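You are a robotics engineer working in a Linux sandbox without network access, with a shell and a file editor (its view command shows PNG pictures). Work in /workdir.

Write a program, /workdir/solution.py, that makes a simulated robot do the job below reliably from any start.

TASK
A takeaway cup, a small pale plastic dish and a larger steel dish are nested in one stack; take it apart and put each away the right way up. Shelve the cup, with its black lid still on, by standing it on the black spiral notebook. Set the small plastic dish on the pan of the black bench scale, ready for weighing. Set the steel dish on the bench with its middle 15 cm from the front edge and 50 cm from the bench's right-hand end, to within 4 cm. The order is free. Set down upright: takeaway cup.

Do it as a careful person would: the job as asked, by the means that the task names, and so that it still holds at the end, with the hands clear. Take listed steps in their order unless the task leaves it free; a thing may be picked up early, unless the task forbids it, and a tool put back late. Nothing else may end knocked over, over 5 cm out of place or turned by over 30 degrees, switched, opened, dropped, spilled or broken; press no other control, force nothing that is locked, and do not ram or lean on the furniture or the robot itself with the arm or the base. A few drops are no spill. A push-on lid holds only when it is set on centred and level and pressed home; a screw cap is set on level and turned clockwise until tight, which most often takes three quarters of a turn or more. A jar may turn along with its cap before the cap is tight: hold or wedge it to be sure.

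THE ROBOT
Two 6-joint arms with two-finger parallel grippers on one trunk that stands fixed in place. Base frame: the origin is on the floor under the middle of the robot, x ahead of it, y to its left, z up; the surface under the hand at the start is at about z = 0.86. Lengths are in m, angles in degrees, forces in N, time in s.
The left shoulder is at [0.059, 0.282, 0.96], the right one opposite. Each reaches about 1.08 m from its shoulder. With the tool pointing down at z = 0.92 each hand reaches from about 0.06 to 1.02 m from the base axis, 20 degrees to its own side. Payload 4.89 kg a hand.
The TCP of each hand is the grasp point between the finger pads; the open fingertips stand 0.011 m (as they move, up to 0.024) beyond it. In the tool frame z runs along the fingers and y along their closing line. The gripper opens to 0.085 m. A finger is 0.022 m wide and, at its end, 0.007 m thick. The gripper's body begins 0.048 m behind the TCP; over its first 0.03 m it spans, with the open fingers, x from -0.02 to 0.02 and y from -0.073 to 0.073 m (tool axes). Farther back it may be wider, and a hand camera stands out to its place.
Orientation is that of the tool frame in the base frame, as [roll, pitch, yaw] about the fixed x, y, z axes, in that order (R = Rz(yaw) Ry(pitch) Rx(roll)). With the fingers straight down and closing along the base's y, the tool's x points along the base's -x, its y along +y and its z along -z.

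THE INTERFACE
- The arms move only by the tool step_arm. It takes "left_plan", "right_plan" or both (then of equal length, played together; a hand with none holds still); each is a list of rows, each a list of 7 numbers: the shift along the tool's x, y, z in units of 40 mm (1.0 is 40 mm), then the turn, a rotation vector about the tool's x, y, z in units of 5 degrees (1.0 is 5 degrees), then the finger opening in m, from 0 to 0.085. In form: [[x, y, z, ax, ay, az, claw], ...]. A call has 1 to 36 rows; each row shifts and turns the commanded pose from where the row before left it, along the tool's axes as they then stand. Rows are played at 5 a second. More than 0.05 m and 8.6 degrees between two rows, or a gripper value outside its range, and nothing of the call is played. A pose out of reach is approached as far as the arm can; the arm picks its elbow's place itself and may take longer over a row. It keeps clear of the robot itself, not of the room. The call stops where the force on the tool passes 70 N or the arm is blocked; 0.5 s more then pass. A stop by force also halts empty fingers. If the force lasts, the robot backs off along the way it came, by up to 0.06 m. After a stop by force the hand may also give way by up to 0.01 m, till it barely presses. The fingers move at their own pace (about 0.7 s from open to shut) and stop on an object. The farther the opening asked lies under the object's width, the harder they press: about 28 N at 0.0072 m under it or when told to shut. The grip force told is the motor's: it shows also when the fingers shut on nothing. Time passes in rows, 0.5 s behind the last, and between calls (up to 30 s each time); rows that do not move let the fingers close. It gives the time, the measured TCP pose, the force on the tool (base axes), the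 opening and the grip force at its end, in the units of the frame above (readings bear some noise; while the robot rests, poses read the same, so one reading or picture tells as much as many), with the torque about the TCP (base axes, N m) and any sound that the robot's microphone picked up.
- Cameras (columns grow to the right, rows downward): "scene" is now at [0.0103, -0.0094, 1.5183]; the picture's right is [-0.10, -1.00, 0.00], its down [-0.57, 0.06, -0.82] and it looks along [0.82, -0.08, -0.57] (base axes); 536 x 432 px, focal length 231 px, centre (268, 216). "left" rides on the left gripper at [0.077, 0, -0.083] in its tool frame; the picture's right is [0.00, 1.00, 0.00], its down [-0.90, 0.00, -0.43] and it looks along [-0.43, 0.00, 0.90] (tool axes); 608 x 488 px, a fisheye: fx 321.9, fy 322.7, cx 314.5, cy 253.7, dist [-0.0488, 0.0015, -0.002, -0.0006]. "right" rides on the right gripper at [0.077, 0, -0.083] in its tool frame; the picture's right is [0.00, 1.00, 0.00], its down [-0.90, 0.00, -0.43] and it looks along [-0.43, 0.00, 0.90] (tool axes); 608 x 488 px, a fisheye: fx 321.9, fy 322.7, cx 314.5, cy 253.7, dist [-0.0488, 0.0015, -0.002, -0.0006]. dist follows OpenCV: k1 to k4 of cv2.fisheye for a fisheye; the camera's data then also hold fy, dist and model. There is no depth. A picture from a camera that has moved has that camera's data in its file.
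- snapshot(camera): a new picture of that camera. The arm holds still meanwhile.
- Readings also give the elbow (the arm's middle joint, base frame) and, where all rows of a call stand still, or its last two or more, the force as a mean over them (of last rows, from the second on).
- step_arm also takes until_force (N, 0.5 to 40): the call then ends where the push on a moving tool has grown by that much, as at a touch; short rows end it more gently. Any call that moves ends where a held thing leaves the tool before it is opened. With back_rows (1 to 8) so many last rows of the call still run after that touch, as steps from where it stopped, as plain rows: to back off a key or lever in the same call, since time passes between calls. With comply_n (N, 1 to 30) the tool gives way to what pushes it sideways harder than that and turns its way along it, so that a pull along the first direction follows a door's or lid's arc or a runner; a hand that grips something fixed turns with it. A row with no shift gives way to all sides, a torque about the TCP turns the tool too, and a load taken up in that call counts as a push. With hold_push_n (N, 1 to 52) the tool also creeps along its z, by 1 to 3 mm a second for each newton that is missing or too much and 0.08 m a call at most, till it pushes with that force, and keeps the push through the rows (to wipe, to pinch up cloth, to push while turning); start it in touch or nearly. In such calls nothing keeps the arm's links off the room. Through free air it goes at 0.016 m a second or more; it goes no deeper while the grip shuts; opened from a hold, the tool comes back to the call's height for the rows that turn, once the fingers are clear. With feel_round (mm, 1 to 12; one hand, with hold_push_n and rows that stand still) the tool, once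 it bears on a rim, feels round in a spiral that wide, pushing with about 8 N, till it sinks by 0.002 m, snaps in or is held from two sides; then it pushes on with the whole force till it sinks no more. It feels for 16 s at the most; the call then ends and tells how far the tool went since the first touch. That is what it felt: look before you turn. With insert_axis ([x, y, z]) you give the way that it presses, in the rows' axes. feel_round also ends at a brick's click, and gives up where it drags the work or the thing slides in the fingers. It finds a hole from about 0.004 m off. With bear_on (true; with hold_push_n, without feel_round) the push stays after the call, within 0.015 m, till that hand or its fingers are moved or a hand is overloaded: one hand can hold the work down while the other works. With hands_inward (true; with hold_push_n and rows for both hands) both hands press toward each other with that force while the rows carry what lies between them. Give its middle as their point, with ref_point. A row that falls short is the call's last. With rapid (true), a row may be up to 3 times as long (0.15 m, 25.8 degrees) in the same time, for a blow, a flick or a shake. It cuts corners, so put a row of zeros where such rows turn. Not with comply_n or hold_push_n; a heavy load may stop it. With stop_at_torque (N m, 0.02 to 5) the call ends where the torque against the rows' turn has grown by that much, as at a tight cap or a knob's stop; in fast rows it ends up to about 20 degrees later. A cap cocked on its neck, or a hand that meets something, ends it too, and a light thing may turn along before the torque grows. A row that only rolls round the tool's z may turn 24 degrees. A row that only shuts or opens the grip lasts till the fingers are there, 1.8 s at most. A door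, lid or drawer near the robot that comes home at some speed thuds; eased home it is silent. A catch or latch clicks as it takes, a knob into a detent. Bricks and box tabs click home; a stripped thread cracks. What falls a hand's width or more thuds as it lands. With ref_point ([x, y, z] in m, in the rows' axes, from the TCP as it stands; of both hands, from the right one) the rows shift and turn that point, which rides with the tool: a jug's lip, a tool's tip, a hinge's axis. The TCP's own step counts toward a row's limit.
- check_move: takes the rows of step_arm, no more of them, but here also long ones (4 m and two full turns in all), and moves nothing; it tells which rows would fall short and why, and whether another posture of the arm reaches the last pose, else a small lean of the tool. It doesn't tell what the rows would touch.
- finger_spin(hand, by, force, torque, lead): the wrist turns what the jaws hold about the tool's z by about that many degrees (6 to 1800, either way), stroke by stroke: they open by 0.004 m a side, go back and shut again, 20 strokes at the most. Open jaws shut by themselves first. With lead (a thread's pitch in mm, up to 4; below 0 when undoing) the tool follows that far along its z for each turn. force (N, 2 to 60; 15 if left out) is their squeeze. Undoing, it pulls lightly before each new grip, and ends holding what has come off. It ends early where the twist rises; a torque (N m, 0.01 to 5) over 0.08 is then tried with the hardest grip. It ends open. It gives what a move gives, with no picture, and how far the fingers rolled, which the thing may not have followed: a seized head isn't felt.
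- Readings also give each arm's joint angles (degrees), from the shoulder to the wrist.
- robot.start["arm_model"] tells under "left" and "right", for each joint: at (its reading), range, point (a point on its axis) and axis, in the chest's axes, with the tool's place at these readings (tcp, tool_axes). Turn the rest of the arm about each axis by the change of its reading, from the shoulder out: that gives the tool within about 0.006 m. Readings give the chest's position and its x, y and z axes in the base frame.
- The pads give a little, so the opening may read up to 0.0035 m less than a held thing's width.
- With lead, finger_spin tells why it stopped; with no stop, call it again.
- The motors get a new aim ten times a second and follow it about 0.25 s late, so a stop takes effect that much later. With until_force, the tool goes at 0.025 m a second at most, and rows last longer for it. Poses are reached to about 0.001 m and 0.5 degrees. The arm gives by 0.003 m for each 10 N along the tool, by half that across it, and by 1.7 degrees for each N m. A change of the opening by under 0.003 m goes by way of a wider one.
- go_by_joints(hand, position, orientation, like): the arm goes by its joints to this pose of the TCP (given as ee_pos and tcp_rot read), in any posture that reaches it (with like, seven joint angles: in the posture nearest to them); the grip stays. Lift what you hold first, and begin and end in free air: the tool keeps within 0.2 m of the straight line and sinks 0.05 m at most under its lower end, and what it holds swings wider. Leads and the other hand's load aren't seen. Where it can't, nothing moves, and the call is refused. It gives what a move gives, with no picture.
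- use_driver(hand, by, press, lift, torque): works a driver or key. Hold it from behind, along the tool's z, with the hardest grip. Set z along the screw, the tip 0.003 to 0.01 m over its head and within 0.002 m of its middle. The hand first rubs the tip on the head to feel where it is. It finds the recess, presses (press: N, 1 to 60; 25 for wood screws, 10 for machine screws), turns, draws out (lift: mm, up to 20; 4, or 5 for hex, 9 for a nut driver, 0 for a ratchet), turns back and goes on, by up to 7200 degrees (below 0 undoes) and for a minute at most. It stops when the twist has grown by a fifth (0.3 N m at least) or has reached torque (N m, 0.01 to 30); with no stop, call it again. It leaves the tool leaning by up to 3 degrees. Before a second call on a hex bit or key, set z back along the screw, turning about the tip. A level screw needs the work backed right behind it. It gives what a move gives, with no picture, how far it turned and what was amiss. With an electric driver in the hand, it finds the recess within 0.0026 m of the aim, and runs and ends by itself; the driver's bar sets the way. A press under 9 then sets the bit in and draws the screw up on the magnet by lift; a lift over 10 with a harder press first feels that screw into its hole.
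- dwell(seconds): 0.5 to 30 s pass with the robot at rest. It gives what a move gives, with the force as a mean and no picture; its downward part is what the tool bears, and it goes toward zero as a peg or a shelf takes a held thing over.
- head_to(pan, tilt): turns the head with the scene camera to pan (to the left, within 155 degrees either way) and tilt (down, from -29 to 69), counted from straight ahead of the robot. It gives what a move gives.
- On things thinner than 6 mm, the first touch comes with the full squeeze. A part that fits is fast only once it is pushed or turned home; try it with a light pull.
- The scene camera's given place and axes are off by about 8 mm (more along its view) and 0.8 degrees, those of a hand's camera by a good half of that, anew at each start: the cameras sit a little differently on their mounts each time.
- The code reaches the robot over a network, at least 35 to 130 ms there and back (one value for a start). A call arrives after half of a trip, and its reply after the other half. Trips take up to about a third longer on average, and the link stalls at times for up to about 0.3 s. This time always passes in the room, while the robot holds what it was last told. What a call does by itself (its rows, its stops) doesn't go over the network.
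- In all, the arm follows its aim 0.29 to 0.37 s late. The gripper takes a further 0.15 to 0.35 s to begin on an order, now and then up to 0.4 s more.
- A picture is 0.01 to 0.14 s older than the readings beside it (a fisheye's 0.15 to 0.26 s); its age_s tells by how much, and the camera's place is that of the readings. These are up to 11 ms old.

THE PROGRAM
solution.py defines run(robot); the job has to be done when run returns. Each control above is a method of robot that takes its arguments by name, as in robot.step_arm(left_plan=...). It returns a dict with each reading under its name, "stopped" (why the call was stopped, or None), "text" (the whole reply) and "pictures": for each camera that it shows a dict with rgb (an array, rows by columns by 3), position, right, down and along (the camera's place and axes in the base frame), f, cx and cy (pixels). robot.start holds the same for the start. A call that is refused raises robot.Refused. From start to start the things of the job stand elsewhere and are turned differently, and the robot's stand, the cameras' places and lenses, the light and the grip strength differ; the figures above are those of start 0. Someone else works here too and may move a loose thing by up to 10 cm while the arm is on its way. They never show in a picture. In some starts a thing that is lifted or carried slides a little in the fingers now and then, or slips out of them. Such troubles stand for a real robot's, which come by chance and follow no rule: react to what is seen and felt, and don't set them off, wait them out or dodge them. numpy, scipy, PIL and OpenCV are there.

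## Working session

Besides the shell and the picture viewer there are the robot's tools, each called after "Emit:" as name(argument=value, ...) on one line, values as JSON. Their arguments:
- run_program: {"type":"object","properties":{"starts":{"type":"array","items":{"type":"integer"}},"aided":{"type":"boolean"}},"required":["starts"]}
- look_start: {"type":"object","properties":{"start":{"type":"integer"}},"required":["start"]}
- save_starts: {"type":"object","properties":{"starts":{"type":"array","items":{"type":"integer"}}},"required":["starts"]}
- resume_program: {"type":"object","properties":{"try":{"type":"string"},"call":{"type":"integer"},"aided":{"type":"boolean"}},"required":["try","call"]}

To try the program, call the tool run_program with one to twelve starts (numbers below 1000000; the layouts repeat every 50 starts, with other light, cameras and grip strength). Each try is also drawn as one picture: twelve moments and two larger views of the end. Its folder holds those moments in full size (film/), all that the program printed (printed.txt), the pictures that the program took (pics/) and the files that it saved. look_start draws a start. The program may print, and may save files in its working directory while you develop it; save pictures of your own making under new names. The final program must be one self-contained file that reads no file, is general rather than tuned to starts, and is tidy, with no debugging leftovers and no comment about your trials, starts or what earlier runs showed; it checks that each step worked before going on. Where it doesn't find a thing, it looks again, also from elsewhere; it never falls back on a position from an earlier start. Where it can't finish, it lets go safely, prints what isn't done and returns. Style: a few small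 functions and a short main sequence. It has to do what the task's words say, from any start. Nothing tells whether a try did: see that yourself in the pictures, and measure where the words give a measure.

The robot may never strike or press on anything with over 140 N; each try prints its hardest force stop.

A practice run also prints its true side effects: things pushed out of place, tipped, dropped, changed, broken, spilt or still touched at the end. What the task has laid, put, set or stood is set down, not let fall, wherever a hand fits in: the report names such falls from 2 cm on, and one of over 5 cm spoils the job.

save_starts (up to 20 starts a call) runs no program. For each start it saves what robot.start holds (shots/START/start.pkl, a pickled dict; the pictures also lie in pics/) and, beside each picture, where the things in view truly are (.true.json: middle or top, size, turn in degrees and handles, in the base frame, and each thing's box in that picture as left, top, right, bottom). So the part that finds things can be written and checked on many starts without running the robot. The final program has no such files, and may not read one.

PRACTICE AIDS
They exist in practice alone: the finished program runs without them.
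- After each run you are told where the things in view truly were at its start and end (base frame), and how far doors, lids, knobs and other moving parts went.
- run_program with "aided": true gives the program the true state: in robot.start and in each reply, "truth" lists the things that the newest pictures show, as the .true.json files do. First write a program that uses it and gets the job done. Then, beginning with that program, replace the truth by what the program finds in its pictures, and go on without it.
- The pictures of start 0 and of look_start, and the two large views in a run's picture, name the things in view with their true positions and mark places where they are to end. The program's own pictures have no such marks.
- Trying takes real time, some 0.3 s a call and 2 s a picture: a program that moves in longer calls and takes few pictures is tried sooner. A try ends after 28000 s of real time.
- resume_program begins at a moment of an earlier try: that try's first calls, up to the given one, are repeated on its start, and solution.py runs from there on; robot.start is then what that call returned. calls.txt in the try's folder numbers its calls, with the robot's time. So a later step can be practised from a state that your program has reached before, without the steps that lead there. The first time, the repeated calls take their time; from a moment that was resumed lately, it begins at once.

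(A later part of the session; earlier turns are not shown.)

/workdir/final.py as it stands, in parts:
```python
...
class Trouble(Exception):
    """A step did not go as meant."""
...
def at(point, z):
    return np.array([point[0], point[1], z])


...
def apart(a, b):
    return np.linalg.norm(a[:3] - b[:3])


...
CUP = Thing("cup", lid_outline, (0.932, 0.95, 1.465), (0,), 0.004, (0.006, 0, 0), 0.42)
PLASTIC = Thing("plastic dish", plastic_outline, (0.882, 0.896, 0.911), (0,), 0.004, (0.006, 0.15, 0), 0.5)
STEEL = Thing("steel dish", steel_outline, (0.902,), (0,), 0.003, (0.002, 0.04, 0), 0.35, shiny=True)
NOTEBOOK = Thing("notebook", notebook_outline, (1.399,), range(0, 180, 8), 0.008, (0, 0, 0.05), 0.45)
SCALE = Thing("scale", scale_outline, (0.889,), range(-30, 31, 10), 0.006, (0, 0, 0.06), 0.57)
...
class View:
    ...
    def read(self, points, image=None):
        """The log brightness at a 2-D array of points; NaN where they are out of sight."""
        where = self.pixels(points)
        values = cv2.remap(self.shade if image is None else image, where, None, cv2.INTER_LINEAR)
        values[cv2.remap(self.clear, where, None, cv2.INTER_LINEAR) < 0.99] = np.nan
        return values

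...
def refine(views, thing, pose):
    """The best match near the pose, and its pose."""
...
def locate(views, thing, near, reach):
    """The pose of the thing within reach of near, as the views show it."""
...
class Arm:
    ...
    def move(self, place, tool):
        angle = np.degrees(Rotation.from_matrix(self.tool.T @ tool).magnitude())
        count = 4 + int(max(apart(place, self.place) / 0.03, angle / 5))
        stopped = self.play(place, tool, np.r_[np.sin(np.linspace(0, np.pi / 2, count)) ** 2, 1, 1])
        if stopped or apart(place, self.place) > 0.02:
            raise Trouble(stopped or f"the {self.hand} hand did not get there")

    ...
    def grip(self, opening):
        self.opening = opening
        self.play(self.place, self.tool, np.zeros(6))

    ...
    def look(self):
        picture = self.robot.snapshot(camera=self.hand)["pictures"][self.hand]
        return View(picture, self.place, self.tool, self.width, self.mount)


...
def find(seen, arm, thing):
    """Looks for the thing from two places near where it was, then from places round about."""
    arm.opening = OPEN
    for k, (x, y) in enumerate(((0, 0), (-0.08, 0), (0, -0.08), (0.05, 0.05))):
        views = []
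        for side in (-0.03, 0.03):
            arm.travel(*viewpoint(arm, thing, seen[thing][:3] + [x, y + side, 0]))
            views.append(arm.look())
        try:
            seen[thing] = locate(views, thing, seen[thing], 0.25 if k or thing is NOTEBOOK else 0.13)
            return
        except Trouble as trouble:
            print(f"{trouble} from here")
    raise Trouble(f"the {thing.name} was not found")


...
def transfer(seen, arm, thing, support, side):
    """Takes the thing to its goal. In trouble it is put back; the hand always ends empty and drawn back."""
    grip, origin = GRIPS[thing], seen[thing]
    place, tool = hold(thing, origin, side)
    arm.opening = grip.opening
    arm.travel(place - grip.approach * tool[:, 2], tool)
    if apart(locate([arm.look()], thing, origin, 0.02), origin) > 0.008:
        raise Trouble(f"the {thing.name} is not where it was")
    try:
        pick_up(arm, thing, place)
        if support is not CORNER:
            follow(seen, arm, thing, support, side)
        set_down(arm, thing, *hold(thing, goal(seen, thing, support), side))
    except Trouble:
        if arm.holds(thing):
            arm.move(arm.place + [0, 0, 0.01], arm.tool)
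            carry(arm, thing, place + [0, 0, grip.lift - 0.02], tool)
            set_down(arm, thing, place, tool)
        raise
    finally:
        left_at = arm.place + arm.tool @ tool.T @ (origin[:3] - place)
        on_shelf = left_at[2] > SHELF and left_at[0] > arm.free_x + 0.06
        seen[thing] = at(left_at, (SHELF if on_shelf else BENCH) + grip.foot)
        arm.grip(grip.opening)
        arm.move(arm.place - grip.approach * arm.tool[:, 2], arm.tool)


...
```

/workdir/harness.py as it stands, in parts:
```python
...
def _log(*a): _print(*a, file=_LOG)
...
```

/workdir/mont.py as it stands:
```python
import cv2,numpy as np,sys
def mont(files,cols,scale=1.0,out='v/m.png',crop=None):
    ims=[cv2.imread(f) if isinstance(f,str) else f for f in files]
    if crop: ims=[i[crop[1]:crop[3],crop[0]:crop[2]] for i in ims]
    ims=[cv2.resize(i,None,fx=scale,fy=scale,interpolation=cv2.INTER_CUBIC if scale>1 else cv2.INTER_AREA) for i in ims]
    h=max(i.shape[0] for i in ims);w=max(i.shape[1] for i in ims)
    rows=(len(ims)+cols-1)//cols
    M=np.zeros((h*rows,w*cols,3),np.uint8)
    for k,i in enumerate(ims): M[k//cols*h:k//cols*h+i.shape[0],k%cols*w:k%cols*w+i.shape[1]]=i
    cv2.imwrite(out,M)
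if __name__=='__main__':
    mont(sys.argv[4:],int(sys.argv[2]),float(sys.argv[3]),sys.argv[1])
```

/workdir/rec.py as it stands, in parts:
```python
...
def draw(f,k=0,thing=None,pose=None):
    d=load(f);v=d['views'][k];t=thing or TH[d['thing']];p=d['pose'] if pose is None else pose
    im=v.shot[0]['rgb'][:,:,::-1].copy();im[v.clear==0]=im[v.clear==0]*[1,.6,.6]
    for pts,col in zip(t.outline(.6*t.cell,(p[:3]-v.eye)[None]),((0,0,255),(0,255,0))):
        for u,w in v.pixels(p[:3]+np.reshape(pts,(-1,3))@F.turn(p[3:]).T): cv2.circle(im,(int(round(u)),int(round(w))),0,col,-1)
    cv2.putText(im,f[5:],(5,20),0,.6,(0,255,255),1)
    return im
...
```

```bash
cd /workdir && python -c "
from rec import *
r='runs/008_start23/'
mont([draw(r+'loc_098_steel.pkl'),draw(r+'loc_100_steel.pkl'),draw(r+'loc_104_steel.pkl')],3,0.8,'m.png')
"; sed -n 76,93p runs/008_start23/log.txt | cut -c1-150
```

```text
#90 left n 5  t 193.6 [0.3497, -0.0456, 0.9049] [-159.7, 0.2, -179.9] F [1.3, -0.8, 1.0] w 0.005 19.2 q [36.6, 10.3, 0.0, 122.9, 145.7, 73.9, 38.4] 
#91 left n 5  t 195.3 [0.3497, -0.0451, 0.9233] [-160.1, 0.2, 180.0] F [0.1, -0.4, -2.6] w 0.005 19.6 q [36.7, 8.3, 0.0, 121.5, 142.2, 74.3, 38.3] 
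#92 left n 11  t 198.0 [0.3498, 0.1581, 0.9235] [-159.2, 0.3, 179.9] F [0.1, -0.6, 0.9] w 0.0 15.5 q [8.0, -14.8, 0.0, 140.2, 128.6, 69.5, 8.5] stoppe
#93 left n 5  t 200.2 [0.3498, 0.1581, 0.9235] [-159.2, 0.3, 179.9] F [-0.4, 0.3, -0.5] w 0.0246 0.0 q [8.0, -14.8, 0.0, 140.2, 128.6, 69.5, 8.5] 
#94 left n 6  t 202.2 [0.3492, 0.1717, 0.9602] [-159.2, 0.2, 179.9] F [0.6, -0.2, 0.3] w 0.0246 0.1 q [5.5, -20.3, 0.0, 137.0, 118.9, 69.4, 5.7] 
PRINT stopped in row 11 (left hand): the held thing left the tool; the commanded pose is now the measured one
#95 left n 9  t 204.9 [0.3799, 0.0547, 1.0155] [179.9, 0.3, 179.9] F [-0.1, -0.2, 0.0] w 0.0853 0.1 q [32.9, -0.6, 0.0, 109.6, 109.2, 90.2, 32.8] 
#97 left n 6  t 207.0 [0.3782, 0.1152, 1.015] [179.9, -0.2, 179.9] F [0.2, 0.3, -0.4] w 0.0853 0.1 q [26.1, -6.9, 0.0, 115.4, 108.3, 90.0, 26.0] 
LOC steel_dish nv 2 score 0.72 other 0.00 [ 0.3491 -0.0286  0.9038  0.0191  0.0048  0.    ]  0.5s
#99 left n 13  t 211.1 [0.3525, -0.1182, 0.9444] [160.1, 0.1, -179.9] F [0.5, -0.3, 0.4] w 0.0248 0.0 q [53.5, 29.2, 0.0, 80.3, 93.3, 101.7, 55.3] 
LOC steel_dish nv 1 score 0.06 other 0.04 [ 0.3609 -0.0074  0.904  -0.0655 -0.1807  0.    ]  0.1s
PRINT the steel dish is not to be seen
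#101 left n 8  t 213.7 [0.378, -0.0577, 1.0161] [-179.8, 0.0, -179.9] F [-0.5, 0.1, 0.4] w 0.0854 0.1 q [42.8, 11.4, 0.0, 96.2, 107.7, 89.9, 42.9] 
#103 left n 6  t 215.9 [0.379, 0.0011, 1.0149] [-179.9, 0.0, -179.9] F [0.6, 0.5, 0.0] w 0.0854 0.0 q [37.9, 5.1, 0.0, 103.7, 108.9, 89.9, 38.0] 
LOC steel_dish nv 2 score 0.71 other 0.00 [ 0.3149 -0.1121  0.9021 -0.0091  0.0149  0.    ]  0.5s
#105 left n 8  t 218.9 [0.3142, -0.0241, 0.9429] [-160.1, -0.3, -179.9] F [0.2, 0.0, 0.6] w 0.025 0.1 q [37.2, 1.5, 0.0, 125.5, 139.0, 74.1, 39.0] 
LOC steel_dish nv 1 score 0.68 other 0.45 [ 0.3141 -0.1128  0.9026  0.0278  0.0189  0.    ]  0.1s
#107 left n 9 U t 221.8 [0.3148, -0.0381, 0.9044] [-160.2, -0.3, -179.9] F [-0.3, 0.1, -0.5] w 0.025 0.1 q [38.6, 7.3, 0.0, 126.5, 146.2, 74.4, 40.5] 
```

View /workdir/m.png

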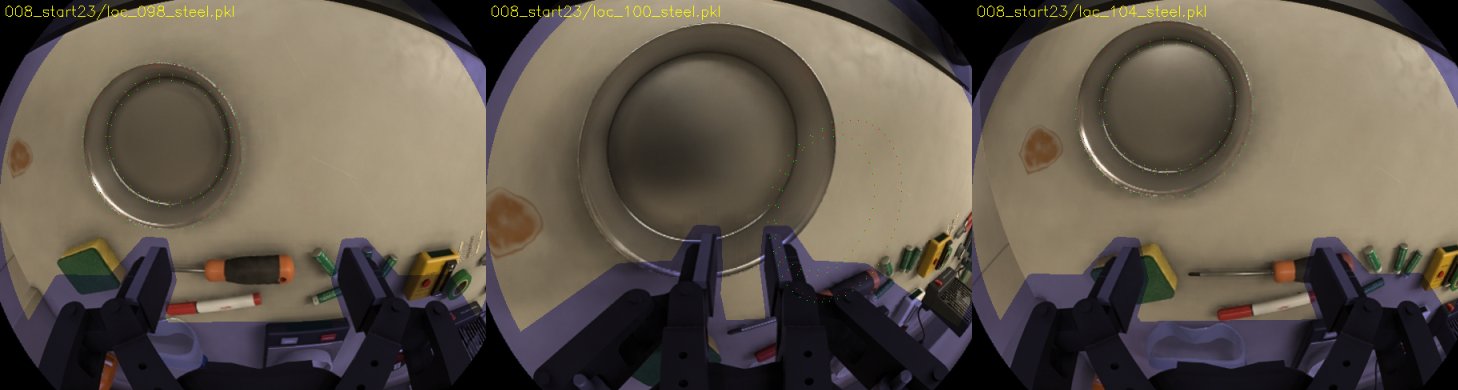

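```bash
cd /workdir && grep -n -A1 -B1 "mint dish" runs/007_start7/log.txt | cut -c1-170 | head -50; sed -n 51,64p runs/008_start18/log.txt | cut -c1-150; cat runs/008_start18/printed.txt | head -5; ls runs/008_start18 | grep -v loc_
```

```text
2-      * notebook [0.721, -0.199, 1.392] -114.0 0 [1.386, 1.399]
3:      * mint dish [0.35, -0.07, 0.885] -90.0 0 [0.874, 0.896]
4-      * scale pan [0.705, 0.19, 0.889] -90.0 None None
--
64-#63 left n 8 U t 132.2 [0.3471, -0.0214, 0.9149] [-178.7, 2.5, 179.8] F [-0.2, -0.5, -0.2] w 0.0166 0.0 q [42.6, 10.6, 0.0, 114.6, 127.9, 90.7, 42.3] stopped in row 8 
65:      * mint dish [0.35, -0.069, 0.885] -90.0 0 [0.874, 0.896]
66-      * steel parts dish [0.35, -0.069, 0.881] -90.0 0 [0.86, 0.902]
--
79-#77 left n 5  t 157.5 [0.3484, -0.1147, 0.9071] [179.2, 2.1, -179.9] F [-0.5, 0.3, 0.4] w 0.0057 35.0 q [49.8, 21.9, 0.0, 99.9, 122.5, 92.1, 49.9] 
80:      * mint dish [0.349, -0.067, 0.885] -88.0 0 [0.874, 0.897]
81-#78 left n 6  t 159.4 [0.3488, -0.1139, 0.9503] [179.2, 2.1, -179.9] F [-0.5, 0.0, -0.8] w 0.0057 35.4 q [49.7, 19.0, 0.0, 96.9, 116.5, 92.1, 49.8] 
82:      * mint dish [0.349, -0.066, 0.929] -88.0 0 [0.917, 0.94]
83-#79 left n 13  t 162.7 [0.3497, 0.1414, 0.9492] [-179.9, -0.1, -180.0] F [-0.1, 0.2, -0.2] w 0.0057 34.7 q [24.3, -8.7, 0.0, 127.5, 118.7, 89.9, 24.3] 
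84:      * mint dish [0.35, 0.189, 0.927] -88.0 2 [0.913, 0.94]
85-#80 left n 16  t 166.6 [0.7046, 0.1434, 0.9503] [-179.9, -0.1, -180.0] F [0.2, 1.6, -0.5] w 0.0057 35.4 q [12.2, 31.1, 0.0, 78.5, 109.5, 89.9, 12.1] 
86:      * mint dish [0.704, 0.191, 0.928] -88.0 2 [0.914, 0.941]
87-#81 left n 5  t 168.3 [0.7055, 0.1433, 0.9425] [-179.9, -0.1, -180.0] F [-0.1, -0.1, -0.5] w 0.0057 34.9 q [12.2, 31.6, 0.0, 78.9, 110.4, 89.9, 12.1] 
88:      * mint dish [0.705, 0.19, 0.92] -88.0 2 [0.907, 0.933]
89-LOC scale nv 1 score 0.62 other 0.47 [0.7025 0.1904 0.889  0.     0.     0.0058] err -2.5 0.4 0.2s
90-#83 left n 5  t 170.2 [0.7036, 0.1435, 0.9439] [179.7, -0.1, -180.0] F [0.7, 0.0, -0.5] w 0.0057 34.5 q [12.3, 31.3, 0.0, 79.2, 110.3, 90.3, 12.3] 
91:      * mint dish [0.703, 0.191, 0.922] -88.0 2 [0.909, 0.935]
92-#84 left n 21 U t 173.3 [0.7016, 0.1427, 0.9236] [179.6, 0.0, 180.0] F [0.6, 0.3, -0.5] w 0.0057 34.7 q [12.4, 32.2, 0.0, 81.0, 113.0, 90.4, 12.4] stopped in row 12 (l
93:      * mint dish [0.702, 0.19, 0.902] -88.0 2 [0.889, 0.915]
94-#85 left n 5  t 175.4 [0.7016, 0.1427, 0.9236] [179.6, 0.0, 180.0] F [0.9, -0.1, -0.6] w 0.0159 0.1 q [12.4, 32.2, 0.0, 81.0, 113.0, 90.4, 12.4] 
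95:      * mint dish [0.701, 0.19, 0.9] -88.0 0 [0.889, 0.911]
96-#86 left n 6  t 177.3 [0.7002, 0.143, 0.963] [179.6, 0.0, 180.0] F [-0.4, -0.1, -0.6] w 0.0159 0.1 q [12.4, 30.1, 0.0, 78.1, 108.1, 90.4, 12.4] 
LOC plastic_dish nv 1 score 0.96 other 0.62 [ 0.4002 -0.1188  0.895  -0.0262  0.0185  0.    ]  0.1s
#63 left n 9 U t 135.6 [0.4002, -0.0736, 0.9073] [-179.6, -0.2, -179.8] F [-0.3, -0.1, 0.6] w 0.0157 0.0 q [42.3, 20.8, 0.0, 101.2, 122.2, 89.6, 42.5]
#64 left n 5  t 137.9 [0.4001, -0.0736, 0.9062] [-179.7, -0.2, -179.8] F [-1.1, 0.1, 0.5] w 0.0053 38.2 q [42.4, 20.9, 0.0, 101.3, 122.3, 89.6, 42.5] 
#65 left n 6  t 139.8 [0.3991, -0.0732, 0.9494] [-179.7, -0.2, -179.8] F [0.1, -0.2, -0.7] w 0.0053 37.8 q [42.4, 17.9, 0.0, 98.3, 116.3, 89.6, 42.5] 
#66 left n 13  t 142.2 [0.3994, 0.1263, 0.9498] [-179.7, -0.1, -179.9] F [-0.7, -0.2, -0.1] w 0.0 32.4 q [23.3, -1.8, 0.0, 121.3, 119.5, 89.7, 23.4] s
#67 left n 5  t 144.3 [0.3989, 0.126, 0.9499] [-179.6, -0.1, -179.9] F [0.5, -0.8, 0.1] w 0.0161 0.1 q [23.3, -1.9, 0.0, 121.3, 119.5, 89.6, 23.4] 
#68 left n 6  t 146.2 [0.4001, 0.1261, 0.9904] [-179.6, -0.1, -179.9] F [-0.9, -0.3, -0.4] w 0.0161 0.0 q [23.3, -4.5, 0.0, 117.2, 112.8, 89.6, 23.4] 
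PRINT stopped in row 10 (left hand): the held thing left the tool; the commanded pose is now the measured one
#69 left n 17  t 150.3 [0.7843, 0.1098, 1.0153] [-179.6, -0.1, -179.9] F [0.3, 0.0, 0.0] w 0.0848 0.0 q [13.3, 42.1, 0.0, 50.6, 92.6, 89.6, 13.4] 
#71 left n 7  t 152.5 [0.7841, 0.1703, 1.0162] [179.9, -0.1, -179.9] F [-0.1, -1.1, -0.2] w 0.0848 0.0 q [9.0, 38.4, 0.0, 56.6, 94.9, 90.1, 9.1] 
LOC scale nv 2 score 0.97 other 0.45 [ 0.7545  0.1399  0.889   0.      0.     -0.0018]  0.3s
#73 left n 17  t 157.1 [0.4295, 0.0518, 1.0132] [179.9, 0.1, 179.6] F [-0.4, -0.2, -0.6] w 0.0848 0.0 q [30.1, 4.6, 0.0, 104.6, 109.2, 90.2, 29.7] 
#75 left n 6  t 159.1 [0.4281, 0.11, 1.0148] [179.9, 0.1, -179.8] F [0.5, 0.2, -0.3] w 0.0848 0.1 q [24.0, -1.1, 0.0, 110.2, 109.1, 90.2, 24.2] 
LOC plastic_dish nv 2 score 0.18 other 0.17 [ 0.496  -0.0458  0.9199  0.1394 -0.0008  0.    ]  0.4s
stopped in row 10 (left hand): the held thing left the tool; the commanded pose is now the measured one
the plastic dish is not to be seen from here
the plastic dish is not where it was
the plastic dish is not to be seen from here
the plastic dish is not to be seen from here
calls.txt
film
film.png
log.txt
pics
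printed.txt
solution.py
```

```bash
cd /workdir && cp final.py final_v008.py && python - <<'E'
s=open('final.py').read()
s=s.replace('''(0.882, 0.896, 0.911), (0,), 0.004, (0.006, 0.15, 0), 0.5)''','''(0.882, 0.896, 0.904, 0.911, 0.924), (0,), 0.004, (0.006, 0.15, 0), 0.5)''')
s=s.replace('''            seen[thing] = locate(views, thing, seen[thing], 0.25 if k or thing is NOTEBOOK else 0.13)''','''            seen[thing] = locate(views, thing, seen[thing], 0.25)''')
s=s.replace('''    for k, (x, y) in enumerate(((0, 0), (-0.08, 0), (0, -0.08), (0.05, 0.05))):''','''    for x, y in (0, 0), (0, -0.08), (-0.08, 0), (0.05, 0.05):''')
s=s.replace('''    if apart(locate([arm.look()], thing, origin, 0.02), origin) > 0.008:
''','''    score, pose = refine([arm.look()], thing, origin)
    if score < thing.least or apart(pose, origin) > 0.008:
''')
open('final.py','w').write(s)
E
cat > inject.py <<'E'

# ---- fault injection (practice only)
_carry = carry
_INJ = dict(n=0)
_run2 = run
def run(robot):
    _INJ['rng'] = np.random.default_rng(int(robot.start['pictures']['scene']['rgb'].sum()))
    _run2(robot)
_transfer = transfer
def transfer(seen, *a):
    _INJ['seen'] = seen; return _transfer(seen, *a)
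def carry(arm, thing, place, tool):
    rng = _INJ['rng']; seen = _INJ['seen']
    if thing is PLASTIC and _INJ['n'] < 3:
        _INJ['n'] += 1
        side = np.sign(place[1] - seen[SCALE][1])
        if _INJ['n'] == 1: c = at(seen[STEEL], .95) + [0, rng.uniform(.025, .065), 0]; on = np.array([0, .12, 0])
        elif _INJ['n'] == 2: c = at(seen[STEEL], .95) + [0, rng.uniform(.075, .115), 0]; on = np.array([0, .12, 0])
        else: c = at(seen[SCALE], .95) - [rng.uniform(.07, .25), 0, 0]; on = np.array([min(.12, seen[SCALE][0] - c[0]), 0, 0])
        _log('INJECT drop at', c - seen[STEEL][:3], 'side', side)
        arm.move(c + [0, side * .046, 0], tool)
        arm.grip(.016); arm.move(arm.place + [0, 0, .02], tool); arm.opening = 0.; arm.move(arm.place + on, tool)
        raise Trouble('injected slip')
    return _carry(arm, thing, place, tool)
ATTEMPTS = 10
E
cat final.py harness.py inject.py > solution.py
```

```text
(no output)
```

Emit:
run_program(starts=[26,27,28,29,31,33,34,50], aided=true)

```text
start 26: the program ran to its end; ended at 408 s after 196 calls; force stops 0; side effects: cell was pushed out of place; picture: runs/009_start26/film.png
truly, at the start (base frame, m): takeaway cup middle [0.4, -0.17, 0.915], turned -90.0 degrees; notebook middle [0.81, -0.284, 1.392], turned 7.0 degrees; mint dish middle [0.4, -0.17, 0.885], turned -90.0 degrees; scale pan top [0.755, 0.09, 0.889], turned -90.0 degrees; steel parts dish middle [0.4, -0.17, 0.881], turned -90.0 degrees; lab bench top top [0.4, 0.3, 0.86], turned -90.0 degrees; lid middle [0.402, -0.17, 0.955], turned -90.0 degrees; tester spring contact middle [0.555, 0.295, 0.894], slid to -0.0 (shut 0.0, open 0.005); cell test button middle [0.58, 0.258, 0.891], slid to -0.0 (shut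 0.0, open 0.002); cell tester middle [0.58, 0.28, 0.88], turned -90.0 degrees; sponge middle [0.56, -0.22, 0.876]; bottom left small parts cabinet drawer middle [0.835, 0.296, 1.415], slid to 0.0 (shut 0.0, open 0.125); rechargeable aa cell middle [0.565, 0.185, 0.867], turned -18.0 degrees; bottom second small parts cabinet drawer middle [0.835, 0.199, 1.415], slid to 0.0 (shut 0.0, open 0.125); 680 ohm resistor strip middle [0.55, 0.38, 0.861], turned -73.0 degrees; rechargeable aa cell middle [0.55, 0.15, 0.867], turned 8.0 degrees
truly, at the end (base frame, m): takeaway cup middle [0.815, -0.284, 1.436], turned -178.0 degrees; notebook middle [0.81, -0.284, 1.392], turned 7.0 degrees; mint dish middle [0.756, 0.09, 0.9], turned -101.0 degrees; scale pan top [0.755, 0.09, 0.889], turned -90.0 degrees; steel parts dish middle [0.402, 0.034, 0.881], turned -90.0 degrees; lab bench top top [0.4, 0.3, 0.86], turned -90.0 degrees; 680 ohm resistor strip middle [0.55, 0.38, 0.861], turned -73.0 degrees; tester spring contact middle [0.555, 0.295, 0.894], slid to -0.0 (shut 0.0, open 0.005); pliers middle [0.563, 0.528, 0.868], turned -80.0 degrees; cell tester middle [0.58, 0.28, 0.88], turned -90.0 degrees; cell test button middle [0.58, 0.258, 0.891], slid to -0.0 (shut 0.0, open 0.002); insulating tape middle [0.63, 0.39, 0.869], turned -90.0 degrees; rechargeable aa cell middle [0.565, 0.185, 0.867], turned -18.0 degrees; rechargeable aa cell middle [0.55, 0.15, 0.867], turned 8.0 degrees; fume fan switch middle [0.716, 0.42, 0.882], turned to -12.0 degrees (shut -12.0, open 12.0); charger spring contact middle [0.715, 0.28, 0.896], slid to -0.0 (shut 0.0, open 0.005)
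truly, parts that move: tester spring contact slides from 0 (shut) to 5 (open) mm: -0 at the start, -0 to -0 on the way, -0 at the end; cell test button slides from 0 (shut) to 2 (open) mm: -0 at the start, -0 to -0 on the way, -0 at the end; bottom left small parts cabinet drawer slides from 0 (shut) to 125 (open) mm: 0 at the start, 0 to 0 on the way, 0 at the end; bottom second small parts cabinet drawer slides from 0 (shut) to 125 (open) mm: 0 at the start, 0 to 0 on the way, 0 at the end; scale power button slides from 0 (shut) to 2 (open) mm: -0 at the start, -0 to -0 on the way, -0 at the end; scale tare button slides from 0 (shut) to 2 (open) mm: -0 at the start, -0 to -0 on the way, -0 at the end; fume fan switch turns from -12 (shut) to 12 (open) degrees: -12 at the start, -12 to -12 on the way, -12 at the end; fan rotor turns from 0 (shut) to 360 (open) degrees: 0 at the start, 0 to 0 on the way, 0 at the end
injected slip
injected slip
injected slip
the fingers met something on their way to the plastic dish

start 27: the program ran to its end; ended at 430 s after 216 calls; force stops 0; side effects: none; picture: runs/009_start27/film.png
truly, at the start (base frame, m): takeaway cup middle [0.4, -0.17, 0.915], turned -90.0 degrees; notebook middle [0.793, -0.239, 1.392], turned 116.0 degrees; mint dish middle [0.4, -0.17, 0.885], turned -90.0 degrees; scale pan top [0.755, 0.09, 0.889], turned -90.0 degrees; steel parts dish middle [0.4, -0.17, 0.881], turned -90.0 degrees; lab bench top top [0.4, 0.3, 0.86], turned -90.0 degrees; lid middle [0.402, -0.17, 0.955], turned -90.0 degrees; tester spring contact middle [0.555, 0.295, 0.894], slid to -0.0 (shut 0.0, open 0.005); cell test button middle [0.58, 0.258, 0.891], slid to -0.0 (shut 0.0, open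 0.002); cell tester middle [0.58, 0.28, 0.88], turned -90.0 degrees; sponge middle [0.56, -0.22, 0.876]; 220 ohm resistor strip middle [0.83, 0.199, 1.399], turned -90.0 degrees; bottom left small parts cabinet drawer middle [0.835, 0.296, 1.415], slid to 0.0 (shut 0.0, open 0.125); rechargeable aa cell middle [0.565, 0.185, 0.867], turned -18.0 degrees; bottom second small parts cabinet drawer middle [0.835, 0.199, 1.415], slid to 0.0 (shut 0.0, open 0.125); 680 ohm resistor strip middle [0.55, 0.38, 0.861], turned -73.0 degrees
truly, at the end (base frame, m): takeaway cup middle [0.79, -0.24, 1.436], turned -175.0 degrees; notebook middle [0.793, -0.239, 1.392], turned 116.0 degrees; mint dish middle [0.753, 0.09, 0.9], turned -103.0 degrees; scale pan top [0.755, 0.09, 0.889], turned -90.0 degrees; steel parts dish middle [0.403, 0.036, 0.881], turned -88.0 degrees; lab bench top top [0.4, 0.3, 0.86], turned -90.0 degrees; 680 ohm resistor strip middle [0.55, 0.38, 0.861], turned -73.0 degrees; tester spring contact middle [0.555, 0.295, 0.894], slid to -0.0 (shut 0.0, open 0.005); pliers middle [0.563, 0.528, 0.868], turned -80.0 degrees; cell tester middle [0.58, 0.28, 0.88], turned -90.0 degrees; cell test button middle [0.58, 0.258, 0.891], slid to -0.0 (shut 0.0, open 0.002); insulating tape middle [0.63, 0.39, 0.869], turned -90.0 degrees; rechargeable aa cell middle [0.565, 0.185, 0.867], turned -18.0 degrees; rechargeable aa cell middle [0.55, 0.15, 0.867], turned 8.0 degrees; fume fan switch middle [0.716, 0.42, 0.882], turned to -12.0 degrees (shut -12.0, open 12.0); charger spring contact middle [0.715, 0.28, 0.896], slid to -0.0 (shut 0.0, open 0.005)
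truly, parts that move: tester spring contact slides from 0 (shut) to 5 (open) mm: -0 at the start, -0 to -0 on the way, -0 at the end; cell test button slides from 0 (shut) to 2 (open) mm: -0 at the start, -0 to -0 on the way, -0 at the end; bottom left small parts cabinet drawer slides from 0 (shut) to 125 (open) mm: 0 at the start, 0 to 0 on the way, 0 at the end; bottom second small parts cabinet drawer slides from 0 (shut) to 125 (open) mm: 0 at the start, 0 to 0 on the way, 0 at the end; scale power button slides from 0 (shut) to 2 (open) mm: -0 at the start, -0 to -0 on the way, -0 at the end; scale tare button slides from 0 (shut) to 2 (open) mm: -0 at the start, -0 to -0 on the way, -0 at the end; fume fan switch turns from -12 (shut) to 12 (open) degrees: -12 at the start, -12 to -12 on the way, -12 at the end; third right small parts cabinet drawer slides from 0 (shut) to 125 (open) mm: 0 at the start, 0 to 0 on the way, 0 at the end
the cup is not to be seen from here
injected slip
injected slip
stopped in row 1 (left hand): the held thing left the tool; the commanded pose is now the measured one
the fingers met something on their way to the plastic dish
stopped in row 6 (left hand): the held thing left the tool; the commanded pose is now the measured one
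the cup is not to be seen from here

start 28: the program ran to its end; ended at 373 s after 187 calls; force stops 0; side effects: cell was pushed out of place; picture: runs/009_start28/film.png
truly, at the start (base frame, m): takeaway cup middle [0.4, -0.12, 0.915], turned -90.0 degrees; notebook middle [0.802, -0.157, 1.392], turned -39.0 degrees; mint dish middle [0.4, -0.12, 0.885], turned -90.0 degrees; scale pan top [0.755, 0.14, 0.889], turned -90.0 degrees; steel parts dish middle [0.4, -0.12, 0.881], turned -90.0 degrees; lab bench top top [0.4, 0.35, 0.86], turned -90.0 degrees; lid middle [0.402, -0.12, 0.955], turned -90.0 degrees; tester spring contact middle [0.555, 0.345, 0.894], slid to -0.0 (shut 0.0, open 0.005); cell test button middle [0.58, 0.308, 0.891], slid to -0.0 (shut 0.0, open 0.002); 100 ohm resistor strip middle [0.82, 0.345, 1.399], turned -95.0 degrees; 220 ohm resistor strip middle [0.83, 0.249, 1.399], turned -90.0 degrees; cell tester middle [0.58, 0.33, 0.88], turned -90.0 degrees; rechargeable aa cell middle [0.565, 0.235, 0.867], turned -18.0 degrees; bottom second small parts cabinet drawer middle [0.835, 0.249, 1.415], slid to 0.0 (shut 0.0, open 0.125); rechargeable aa cell middle [0.55, 0.2, 0.867], turned 8.0 degrees; sponge middle [0.56, -0.17, 0.876]
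truly, at the end (base frame, m): takeaway cup middle [0.808, -0.159, 1.436], turned -168.0 degrees; notebook middle [0.802, -0.157, 1.392], turned -39.0 degrees; mint dish middle [0.755, 0.14, 0.9], turned -84.0 degrees; scale pan top [0.755, 0.14, 0.889], turned -90.0 degrees; steel parts dish middle [0.402, 0.086, 0.881], turned -90.0 degrees; lab bench top top [0.4, 0.35, 0.86], turned -90.0 degrees; tester spring contact middle [0.555, 0.345, 0.894], slid to -0.0 (shut 0.0, open 0.005); 680 ohm resistor strip middle [0.55, 0.43, 0.861], turned -73.0 degrees; cell test button middle [0.58, 0.308, 0.891], slid to -0.0 (shut 0.0, open 0.002); cell tester middle [0.58, 0.33, 0.88], turned -90.0 degrees; insulating tape middle [0.63, 0.44, 0.869], turned -90.0 degrees; rechargeable aa cell middle [0.565, 0.235, 0.867], turned -18.0 degrees; pliers middle [0.563, 0.578, 0.868], turned -80.0 degrees; rechargeable aa cell middle [0.55, 0.2, 0.867], turned 8.0 degrees; rechargeable aa cell middle [0.544, 0.145, 0.867], turned 41.0 degrees; rechargeable aa cell middle [0.577, 0.157, 0.867], turned -84.0 degrees
truly, parts that move: tester spring contact slides from 0 (shut) to 5 (open) mm: -0 at the start, -0 to -0 on the way, -0 at the end; cell test button slides from 0 (shut) to 2 (open) mm: -0 at the start, -0 to -0 on the way, -0 at the end; bottom second small parts cabinet drawer slides from 0 (shut) to 125 (open) mm: 0 at the start, 0 to 0 on the way, 0 at the end; scale power button slides from 0 (shut) to 2 (open) mm: -0 at the start, -0 to -0 on the way, -0 at the end; scale tare button slides from 0 (shut) to 2 (open) mm: -0 at the start, -0 to -0 on the way, -0 at the end; fume fan switch turns from -12 (shut) to 12 (open) degrees: -12 at the start, -12 to -12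 on the way, -12 at the end; charger spring contact slides from 0 (shut) to 5 (open) mm: -0 at the start, -0 to -0 on the way, -0 at the end; third right small parts cabinet drawer slides from 0 (shut) to 125 (open) mm: 0 at the start, 0 to 0 on the way, 0 at the end
injected slip
injected slip
injected slip
the plastic dish is not to be seen from here

start 29: the program ran to its end; ended at 376 s after 183 calls; force stops 0; side effects: cell was pushed out of place; cell was pushed out of place; picture: runs/009_start29/film.png
truly, at the start (base frame, m): takeaway cup middle [0.4, -0.12, 0.915], turned -90.0 degrees; notebook middle [0.831, -0.256, 1.392], turned 14.0 degrees; mint dish middle [0.4, -0.12, 0.885], turned -90.0 degrees; scale pan top [0.755, 0.14, 0.889], turned -90.0 degrees; steel parts dish middle [0.4, -0.12, 0.881], turned -90.0 degrees; lab bench top top [0.4, 0.35, 0.86], turned -90.0 degrees; lid middle [0.402, -0.12, 0.955], turned -90.0 degrees; tester spring contact middle [0.555, 0.345, 0.894], slid to -0.0 (shut 0.0, open 0.005); cell test button middle [0.58, 0.308, 0.891], slid to -0.0 (shut 0.0, open 0.002); 100 ohm resistor strip middle [0.82, 0.345, 1.399], turned -95.0 degrees; 220 ohm resistor strip middle [0.83, 0.249, 1.399], turned -90.0 degrees; cell tester middle [0.58, 0.33, 0.88], turned -90.0 degrees; rechargeable aa cell middle [0.565, 0.235, 0.867], turned -18.0 degrees; bottom second small parts cabinet drawer middle [0.835, 0.249, 1.415], slid to 0.0 (shut 0.0, open 0.125); rechargeable aa cell middle [0.55, 0.2, 0.867], turned 8.0 degrees; sponge middle [0.56, -0.17, 0.876]
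truly, at the end (base frame, m): takeaway cup middle [0.835, -0.256, 1.436], turned -176.0 degrees; notebook middle [0.831, -0.256, 1.392], turned 14.0 degrees; mint dish middle [0.755, 0.138, 0.9], turned -90.0 degrees; scale pan top [0.755, 0.14, 0.889], turned -90.0 degrees; steel parts dish middle [0.401, 0.086, 0.881], turned -90.0 degrees; lab bench top top [0.4, 0.35, 0.86], turned -90.0 degrees; tester spring contact middle [0.555, 0.345, 0.894], slid to -0.0 (shut 0.0, open 0.005); 680 ohm resistor strip middle [0.55, 0.43, 0.861], turned -73.0 degrees; cell test button middle [0.58, 0.308, 0.891], slid to -0.0 (shut 0.0, open 0.002); cell tester middle [0.58, 0.33, 0.88], turned -90.0 degrees; insulating tape middle [0.63, 0.44, 0.869], turned -90.0 degrees; rechargeable aa cell middle [0.54, 0.221, 0.867], turned -48.0 degrees; rechargeable aa cell middle [0.591, 0.27, 0.867], turned -34.0 degrees; pliers middle [0.563, 0.578, 0.868], turned -80.0 degrees; rechargeable aa cell middle [0.545, 0.145, 0.867], turned 40.0 degrees; charger spring contact middle [0.715, 0.33, 0.896], slid to -0.0 (shut 0.0, open 0.005)
truly, parts that move: tester spring contact slides from 0 (shut) to 5 (open) mm: -0 at the start, -0 to -0 on the way, -0 at the end; cell test button slides from 0 (shut) to 2 (open) mm: -0 at the start, -0 to -0 on the way, -0 at the end; bottom second small parts cabinet drawer slides from 0 (shut) to 125 (open) mm: 0 at the start, 0 to 0 on the way, 0 at the end; scale power button slides from 0 (shut) to 2 (open) mm: -0 at the start, -0 to -0 on the way, -0 at the end; scale tare button slides from 0 (shut) to 2 (open) mm: -0 at the start, -0 to -0 on the way, -0 at the end; fume fan switch turns from -12 (shut) to 12 (open) degrees: -12 at the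 start, -12 to -12 on the way, -12 at the end; charger spring contact slides from 0 (shut) to 5 (open) mm: -0 at the start, -0 to -0 on the way, -0 at the end; third right small parts cabinet drawer slides from 0 (shut) to 125 (open) mm: 0 at the start, 0 to 0 on the way, 0 at the end
injected slip
injected slip
injected slip

start 31: the program ran to its end; ended at 394 s after 193 calls; force stops 0; side effects: cell was pushed out of place; picture: runs/009_start31/film.png
truly, at the start (base frame, m): takeaway cup middle [0.35, -0.07, 0.915], turned -90.0 degrees; notebook middle [0.74, -0.209, 1.392], turned 116.0 degrees; mint dish middle [0.35, -0.07, 0.885], turned -90.0 degrees; scale pan top [0.705, 0.19, 0.889], turned -90.0 degrees; steel parts dish middle [0.35, -0.07, 0.881], turned -90.0 degrees; lab bench top top [0.35, 0.4, 0.86], turned -90.0 degrees; 220 ohm resistor strip middle [0.78, 0.299, 1.399], turned -90.0 degrees; bottom second small parts cabinet drawer middle [0.785, 0.299, 1.415], slid to 0.0 (shut 0.0, open 0.125); 330 ohm resistor strip middle [0.79, 0.201, 1.399], turned -85.0 degrees; bottom third small parts cabinet drawer middle [0.785, 0.202, 1.415], slid to 0.0 (shut 0.0, open 0.125); cell test button middle [0.53, 0.358, 0.891], slid to -0.0 (shut 0.0, open 0.002); tester spring contact middle [0.505, 0.395, 0.894], slid to -0.0 (shut 0.0, open 0.005); flux remover bottle trigger middle [0.81, -0.199, 1.04], turned to -0.0 degrees (shut 0.0, open 20.0); rechargeable aa cell middle [0.515, 0.285, 0.867], turned -18.0 degrees; rechargeable aa cell middle [0.5, 0.25, 0.867], turned 8.0 degrees; scale power button middle [0.627, 0.22, 0.888], slid to -0.0 (shut 0.0, open 0.002)
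truly, at the end (base frame, m): takeaway cup middle [0.736, -0.208, 1.436], turned -170.0 degrees; notebook middle [0.74, -0.209, 1.392], turned 116.0 degrees; mint dish middle [0.705, 0.19, 0.9], turned -81.0 degrees; scale pan top [0.705, 0.19, 0.889], turned -90.0 degrees; steel parts dish middle [0.355, 0.133, 0.881], turned -90.0 degrees; lab bench top top [0.35, 0.4, 0.86], turned -90.0 degrees; tester spring contact middle [0.505, 0.395, 0.894], slid to -0.0 (shut 0.0, open 0.005); cell test button middle [0.53, 0.358, 0.891], slid to -0.0 (shut 0.0, open 0.002); cell tester middle [0.53, 0.38, 0.88], turned -90.0 degrees; 680 ohm resistor strip middle [0.5, 0.48, 0.861], turned -73.0 degrees; rechargeable aa cell middle [0.515, 0.285, 0.867], turned -18.0 degrees; rechargeable aa cell middle [0.5, 0.25, 0.867], turned 8.0 degrees; insulating tape middle [0.58, 0.49, 0.869], turned -90.0 degrees; rechargeable aa cell middle [0.494, 0.195, 0.867], turned 40.0 degrees; rechargeable aa cell middle [0.53, 0.2, 0.867], turned -66.0 degrees; charger spring contact middle [0.665, 0.38, 0.896], slid to -0.0 (shut 0.0, open 0.005)
truly, parts that move: bottom second small parts cabinet drawer slides from 0 (shut) to 125 (open) mm: 0 at the start, 0 to 0 on the way, 0 at the end; bottom third small parts cabinet drawer slides from 0 (shut) to 125 (open) mm: 0 at the start, 0 to 0 on the way, 0 at the end; cell test button slides from 0 (shut) to 2 (open) mm: -0 at the start, -0 to -0 on the way, -0 at the end; tester spring contact slides from 0 (shut) to 5 (open) mm: -0 at the start, -0 to -0 on the way, -0 at the end; flux remover bottle trigger turns from 0 (shut) to 20 (open) degrees: -0 at the start, -0 to -0 on the way, -0 at the end; scale power button slides from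 0 (shut) to 2 (open) mm: -0 at the start, -0 to -0 on the way, -0 at the end; scale tare button slides from 0 (shut) to 2 (open) mm: -0 at the start, -0 to -0 on the way, -0 at the end; charger spring contact slides from 0 (shut) to 5 (open) mm: -0 at the start, -0 to -0 on the way, -0 at the end
injected slip
injected slip
injected slip
the plastic dish is not where it was

start 33: the program ran to its end; ended at 403 s after 201 calls; force stops 0; side effects: cell was pushed out of place; picture: runs/009_start33/film.png
truly, at the start (base frame, m): takeaway cup middle [0.4, -0.12, 0.915], turned -90.0 degrees; notebook middle [0.809, -0.317, 1.392], turned -151.0 degrees; mint dish middle [0.4, -0.12, 0.885], turned -90.0 degrees; scale pan top [0.755, 0.14, 0.889], turned -90.0 degrees; steel parts dish middle [0.4, -0.12, 0.881], turned -90.0 degrees; lab bench top top [0.4, 0.35, 0.86], turned -90.0 degrees; lid middle [0.402, -0.12, 0.955], turned -90.0 degrees; tester spring contact middle [0.555, 0.345, 0.894], slid to -0.0 (shut 0.0, open 0.005); cell test button middle [0.58, 0.308, 0.891], slid to -0.0 (shut 0.0, open 0.002); 100 ohm resistor strip middle [0.82, 0.345, 1.399], turned -95.0 degrees; 220 ohm resistor strip middle [0.83, 0.249, 1.399], turned -90.0 degrees; cell tester middle [0.58, 0.33, 0.88], turned -90.0 degrees; rechargeable aa cell middle [0.565, 0.235, 0.867], turned -18.0 degrees; bottom second small parts cabinet drawer middle [0.835, 0.249, 1.415], slid to 0.0 (shut 0.0, open 0.125); rechargeable aa cell middle [0.55, 0.2, 0.867], turned 8.0 degrees; sponge middle [0.56, -0.17, 0.876]
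truly, at the end (base frame, m): takeaway cup middle [0.808, -0.316, 1.436], turned -179.0 degrees; notebook middle [0.809, -0.317, 1.392], turned -151.0 degrees; mint dish middle [0.755, 0.139, 0.9], turned -80.0 degrees; scale pan top [0.755, 0.14, 0.889], turned -90.0 degrees; steel parts dish middle [0.402, 0.086, 0.881], turned -89.0 degrees; lab bench top top [0.4, 0.35, 0.86], turned -90.0 degrees; tester spring contact middle [0.555, 0.345, 0.894], slid to -0.0 (shut 0.0, open 0.005); 680 ohm resistor strip middle [0.55, 0.43, 0.861], turned -73.0 degrees; cell test button middle [0.58, 0.308, 0.891], slid to -0.0 (shut 0.0, open 0.002); cell tester middle [0.58, 0.33, 0.88], turned -90.0 degrees; insulating tape middle [0.63, 0.44, 0.869], turned -90.0 degrees; rechargeable aa cell middle [0.565, 0.235, 0.867], turned -18.0 degrees; pliers middle [0.563, 0.578, 0.868], turned -80.0 degrees; rechargeable aa cell middle [0.55, 0.2, 0.867], turned 8.0 degrees; rechargeable aa cell middle [0.545, 0.145, 0.867], turned 40.0 degrees; charger spring contact middle [0.715, 0.33, 0.896], slid to -0.0 (shut 0.0, open 0.005)
truly, parts that move: tester spring contact slides from 0 (shut) to 5 (open) mm: -0 at the start, -0 to -0 on the way, -0 at the end; cell test button slides from 0 (shut) to 2 (open) mm: -0 at the start, -0 to -0 on the way, -0 at the end; bottom second small parts cabinet drawer slides from 0 (shut) to 125 (open) mm: 0 at the start, 0 to 0 on the way, 0 at the end; scale power button slides from 0 (shut) to 2 (open) mm: -0 at the start, -0 to -0 on the way, -0 at the end; scale tare button slides from 0 (shut) to 2 (open) mm: -0 at the start, -0 to -0 on the way, -0 at the end; fume fan switch turns from -12 (shut) to 12 (open) degrees: -12 at the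 start, -12 to -12 on the way, -12 at the end; charger spring contact slides from 0 (shut) to 5 (open) mm: -0 at the start, -0 to -0 on the way, -0 at the end; fan rotor turns from 0 (shut) to 360 (open) degrees: 0 at the start, 0 to 0 on the way, 0 at the end
injected slip
injected slip
the plastic dish is not to be seen from here
the plastic dish is not to be seen from here
the plastic dish is not where it was
injected slip

start 34: the program ran to its end; ended at 388 s after 193 calls; force stops 0; side effects: cell was pushed out of place; picture: runs/009_start34/film.png
truly, at the start (base frame, m): takeaway cup middle [0.35, -0.12, 0.915], turned -90.0 degrees; notebook middle [0.806, -0.245, 1.392], turned -81.0 degrees; mint dish middle [0.35, -0.12, 0.885], turned -90.0 degrees; scale pan top [0.705, 0.14, 0.889], turned -90.0 degrees; steel parts dish middle [0.35, -0.12, 0.881], turned -90.0 degrees; lab bench top top [0.35, 0.35, 0.86], turned -90.0 degrees; 100 ohm resistor strip middle [0.77, 0.345, 1.399], turned -95.0 degrees; 220 ohm resistor strip middle [0.78, 0.249, 1.399], turned -90.0 degrees; bottom second small parts cabinet drawer middle [0.785, 0.249, 1.415], slid to 0.0 (shut 0.0, open 0.125); bottom left small parts cabinet drawer middle [0.785, 0.346, 1.415], slid to 0.0 (shut 0.0, open 0.125); cell test button middle [0.53, 0.308, 0.891], slid to -0.0 (shut 0.0, open 0.002); tester spring contact middle [0.505, 0.345, 0.894], slid to -0.0 (shut 0.0, open 0.005); 330 ohm resistor strip middle [0.79, 0.151, 1.399], turned -85.0 degrees; flux remover bottle trigger middle [0.81, -0.249, 1.04], turned to -0.0 degrees (shut 0.0, open 20.0); bottom third small parts cabinet drawer middle [0.785, 0.152, 1.415], slid to 0.0 (shut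 0.0, open 0.125); lid middle [0.352, -0.12, 0.955], turned -90.0 degrees
truly, at the end (base frame, m): takeaway cup middle [0.806, -0.248, 1.436], turned -173.0 degrees; notebook middle [0.806, -0.245, 1.392], turned -81.0 degrees; mint dish middle [0.706, 0.141, 0.9], turned -79.0 degrees; scale pan top [0.705, 0.14, 0.889], turned -90.0 degrees; steel parts dish middle [0.353, 0.087, 0.881], turned -92.0 degrees; lab bench top top [0.35, 0.35, 0.86], turned -90.0 degrees; tester spring contact middle [0.505, 0.345, 0.894], slid to -0.0 (shut 0.0, open 0.005); 680 ohm resistor strip middle [0.5, 0.43, 0.861], turned -73.0 degrees; cell test button middle [0.53, 0.308, 0.891], slid to -0.0 (shut 0.0, open 0.002); cell tester middle [0.53, 0.33, 0.88], turned -90.0 degrees; insulating tape middle [0.58, 0.44, 0.869], turned -90.0 degrees; rechargeable aa cell middle [0.515, 0.235, 0.867], turned -18.0 degrees; rechargeable aa cell middle [0.502, 0.217, 0.867], turned -1.0 degrees; pliers middle [0.513, 0.578, 0.868], turned -80.0 degrees; rechargeable aa cell middle [0.464, 0.182, 0.867], turned 41.0 degrees; charger spring contact middle [0.665, 0.33, 0.896], slid to -0.0 (shut 0.0, open 0.005)
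truly, parts that move: bottom second small parts cabinet drawer slides from 0 (shut) to 125 (open) mm: 0 at the start, 0 to 0 on the way, 0 at the end; bottom left small parts cabinet drawer slides from 0 (shut) to 125 (open) mm: 0 at the start, 0 to 0 on the way, 0 at the end; cell test button slides from 0 (shut) to 2 (open) mm: -0 at the start, -0 to -0 on the way, -0 at the end; tester spring contact slides from 0 (shut) to 5 (open) mm: -0 at the start, -0 to -0 on the way, -0 at the end; flux remover bottle trigger turns from 0 (shut) to 20 (open) degrees: -0 at the start, -0 to -0 on the way, -0 at the end; bottom third small parts cabinet drawer slides from 0 (shut) to 125 (open) mm: 0 at the start, 0 to 0 on the way, 0 at the end; scale power button slides from 0 (shut) to 2 (open) mm: -0 at the start, -0 to -0 on the way, -0 at the end; scale tare button slides from 0 (shut) to 2 (open) mm: -0 at the start, -0 to -0 on the way, -0 at the end
injected slip
injected slip
injected slip
the plastic dish is not where it was

start 50: the program ran to its end; ended at 380 s after 187 calls; force stops 0; side effects: none; picture: runs/009_start50/film.png
truly, at the start (base frame, m): takeaway cup middle [0.4, -0.12, 0.915], turned -90.0 degrees; notebook middle [0.816, -0.264, 1.392], turned -115.0 degrees; mint dish middle [0.4, -0.12, 0.885], turned -90.0 degrees; scale pan top [0.755, 0.14, 0.889], turned -90.0 degrees; steel parts dish middle [0.4, -0.12, 0.881], turned -90.0 degrees; lab bench top top [0.4, 0.35, 0.86], turned -90.0 degrees; lid middle [0.402, -0.12, 0.955], turned -90.0 degrees; tester spring contact middle [0.555, 0.345, 0.894], slid to -0.0 (shut 0.0, open 0.005); cell test button middle [0.58, 0.308, 0.891], slid to -0.0 (shut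 0.0, open 0.002); 100 ohm resistor strip middle [0.82, 0.345, 1.399], turned -95.0 degrees; 220 ohm resistor strip middle [0.83, 0.249, 1.399], turned -90.0 degrees; cell tester middle [0.58, 0.33, 0.88], turned -90.0 degrees; rechargeable aa cell middle [0.565, 0.235, 0.867], turned -18.0 degrees; bottom second small parts cabinet drawer middle [0.835, 0.249, 1.415], slid to 0.0 (shut 0.0, open 0.125); rechargeable aa cell middle [0.55, 0.2, 0.867], turned 8.0 degrees; sponge middle [0.56, -0.17, 0.876]
truly, at the end (base frame, m): takeaway cup middle [0.816, -0.269, 1.436], turned -177.0 degrees; notebook middle [0.816, -0.264, 1.392], turned -115.0 degrees; mint dish middle [0.753, 0.138, 0.9], turned -99.0 degrees; scale pan top [0.755, 0.14, 0.889], turned -90.0 degrees; steel parts dish middle [0.402, 0.085, 0.881], turned -90.0 degrees; lab bench top top [0.4, 0.35, 0.86], turned -90.0 degrees; tester spring contact middle [0.555, 0.345, 0.894], slid to -0.0 (shut 0.0, open 0.005); 680 ohm resistor strip middle [0.55, 0.43, 0.861], turned -73.0 degrees; cell test button middle [0.58, 0.308, 0.891], slid to -0.0 (shut 0.0, open 0.002); cell tester middle [0.58, 0.33, 0.88], turned -90.0 degrees; insulating tape middle [0.63, 0.44, 0.869], turned -90.0 degrees; rechargeable aa cell middle [0.565, 0.235, 0.867], turned -18.0 degrees; pliers middle [0.563, 0.578, 0.868], turned -80.0 degrees; rechargeable aa cell middle [0.55, 0.202, 0.867], turned 3.0 degrees; rechargeable aa cell middle [0.545, 0.145, 0.867], turned 40.0 degrees; charger spring contact middle [0.715, 0.33, 0.896], slid to -0.0 (shut 0.0, open 0.005)
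truly, parts that move: tester spring contact slides from 0 (shut) to 5 (open) mm: -0 at the start, -0 to -0 on the way, -0 at the end; cell test button slides from 0 (shut) to 2 (open) mm: -0 at the start, -0 to -0 on the way, -0 at the end; bottom second small parts cabinet drawer slides from 0 (shut) to 125 (open) mm: 0 at the start, 0 to 0 on the way, 0 at the end; scale power button slides from 0 (shut) to 2 (open) mm: -0 at the start, -0 to -0 on the way, -0 at the end; scale tare button slides from 0 (shut) to 2 (open) mm: -0 at the start, -0 to -0 on the way, -0 at the end; fume fan switch turns from -12 (shut) to 12 (open) degrees: -12 at the start, -12 to -12 on the way, -12 at the end; third right small parts cabinet drawer slides from 0 (shut) to 125 (open) mm: 0 at the start, 0 to 0 on the way, 0 at the end; bottom right small parts cabinet drawer slides from 0 (shut) to 125 (open) mm: 0 at the start, 0 to 0 on the way, 0 at the end
injected slip
injected slip
the plastic dish is not to be seen from here
injected slip
```

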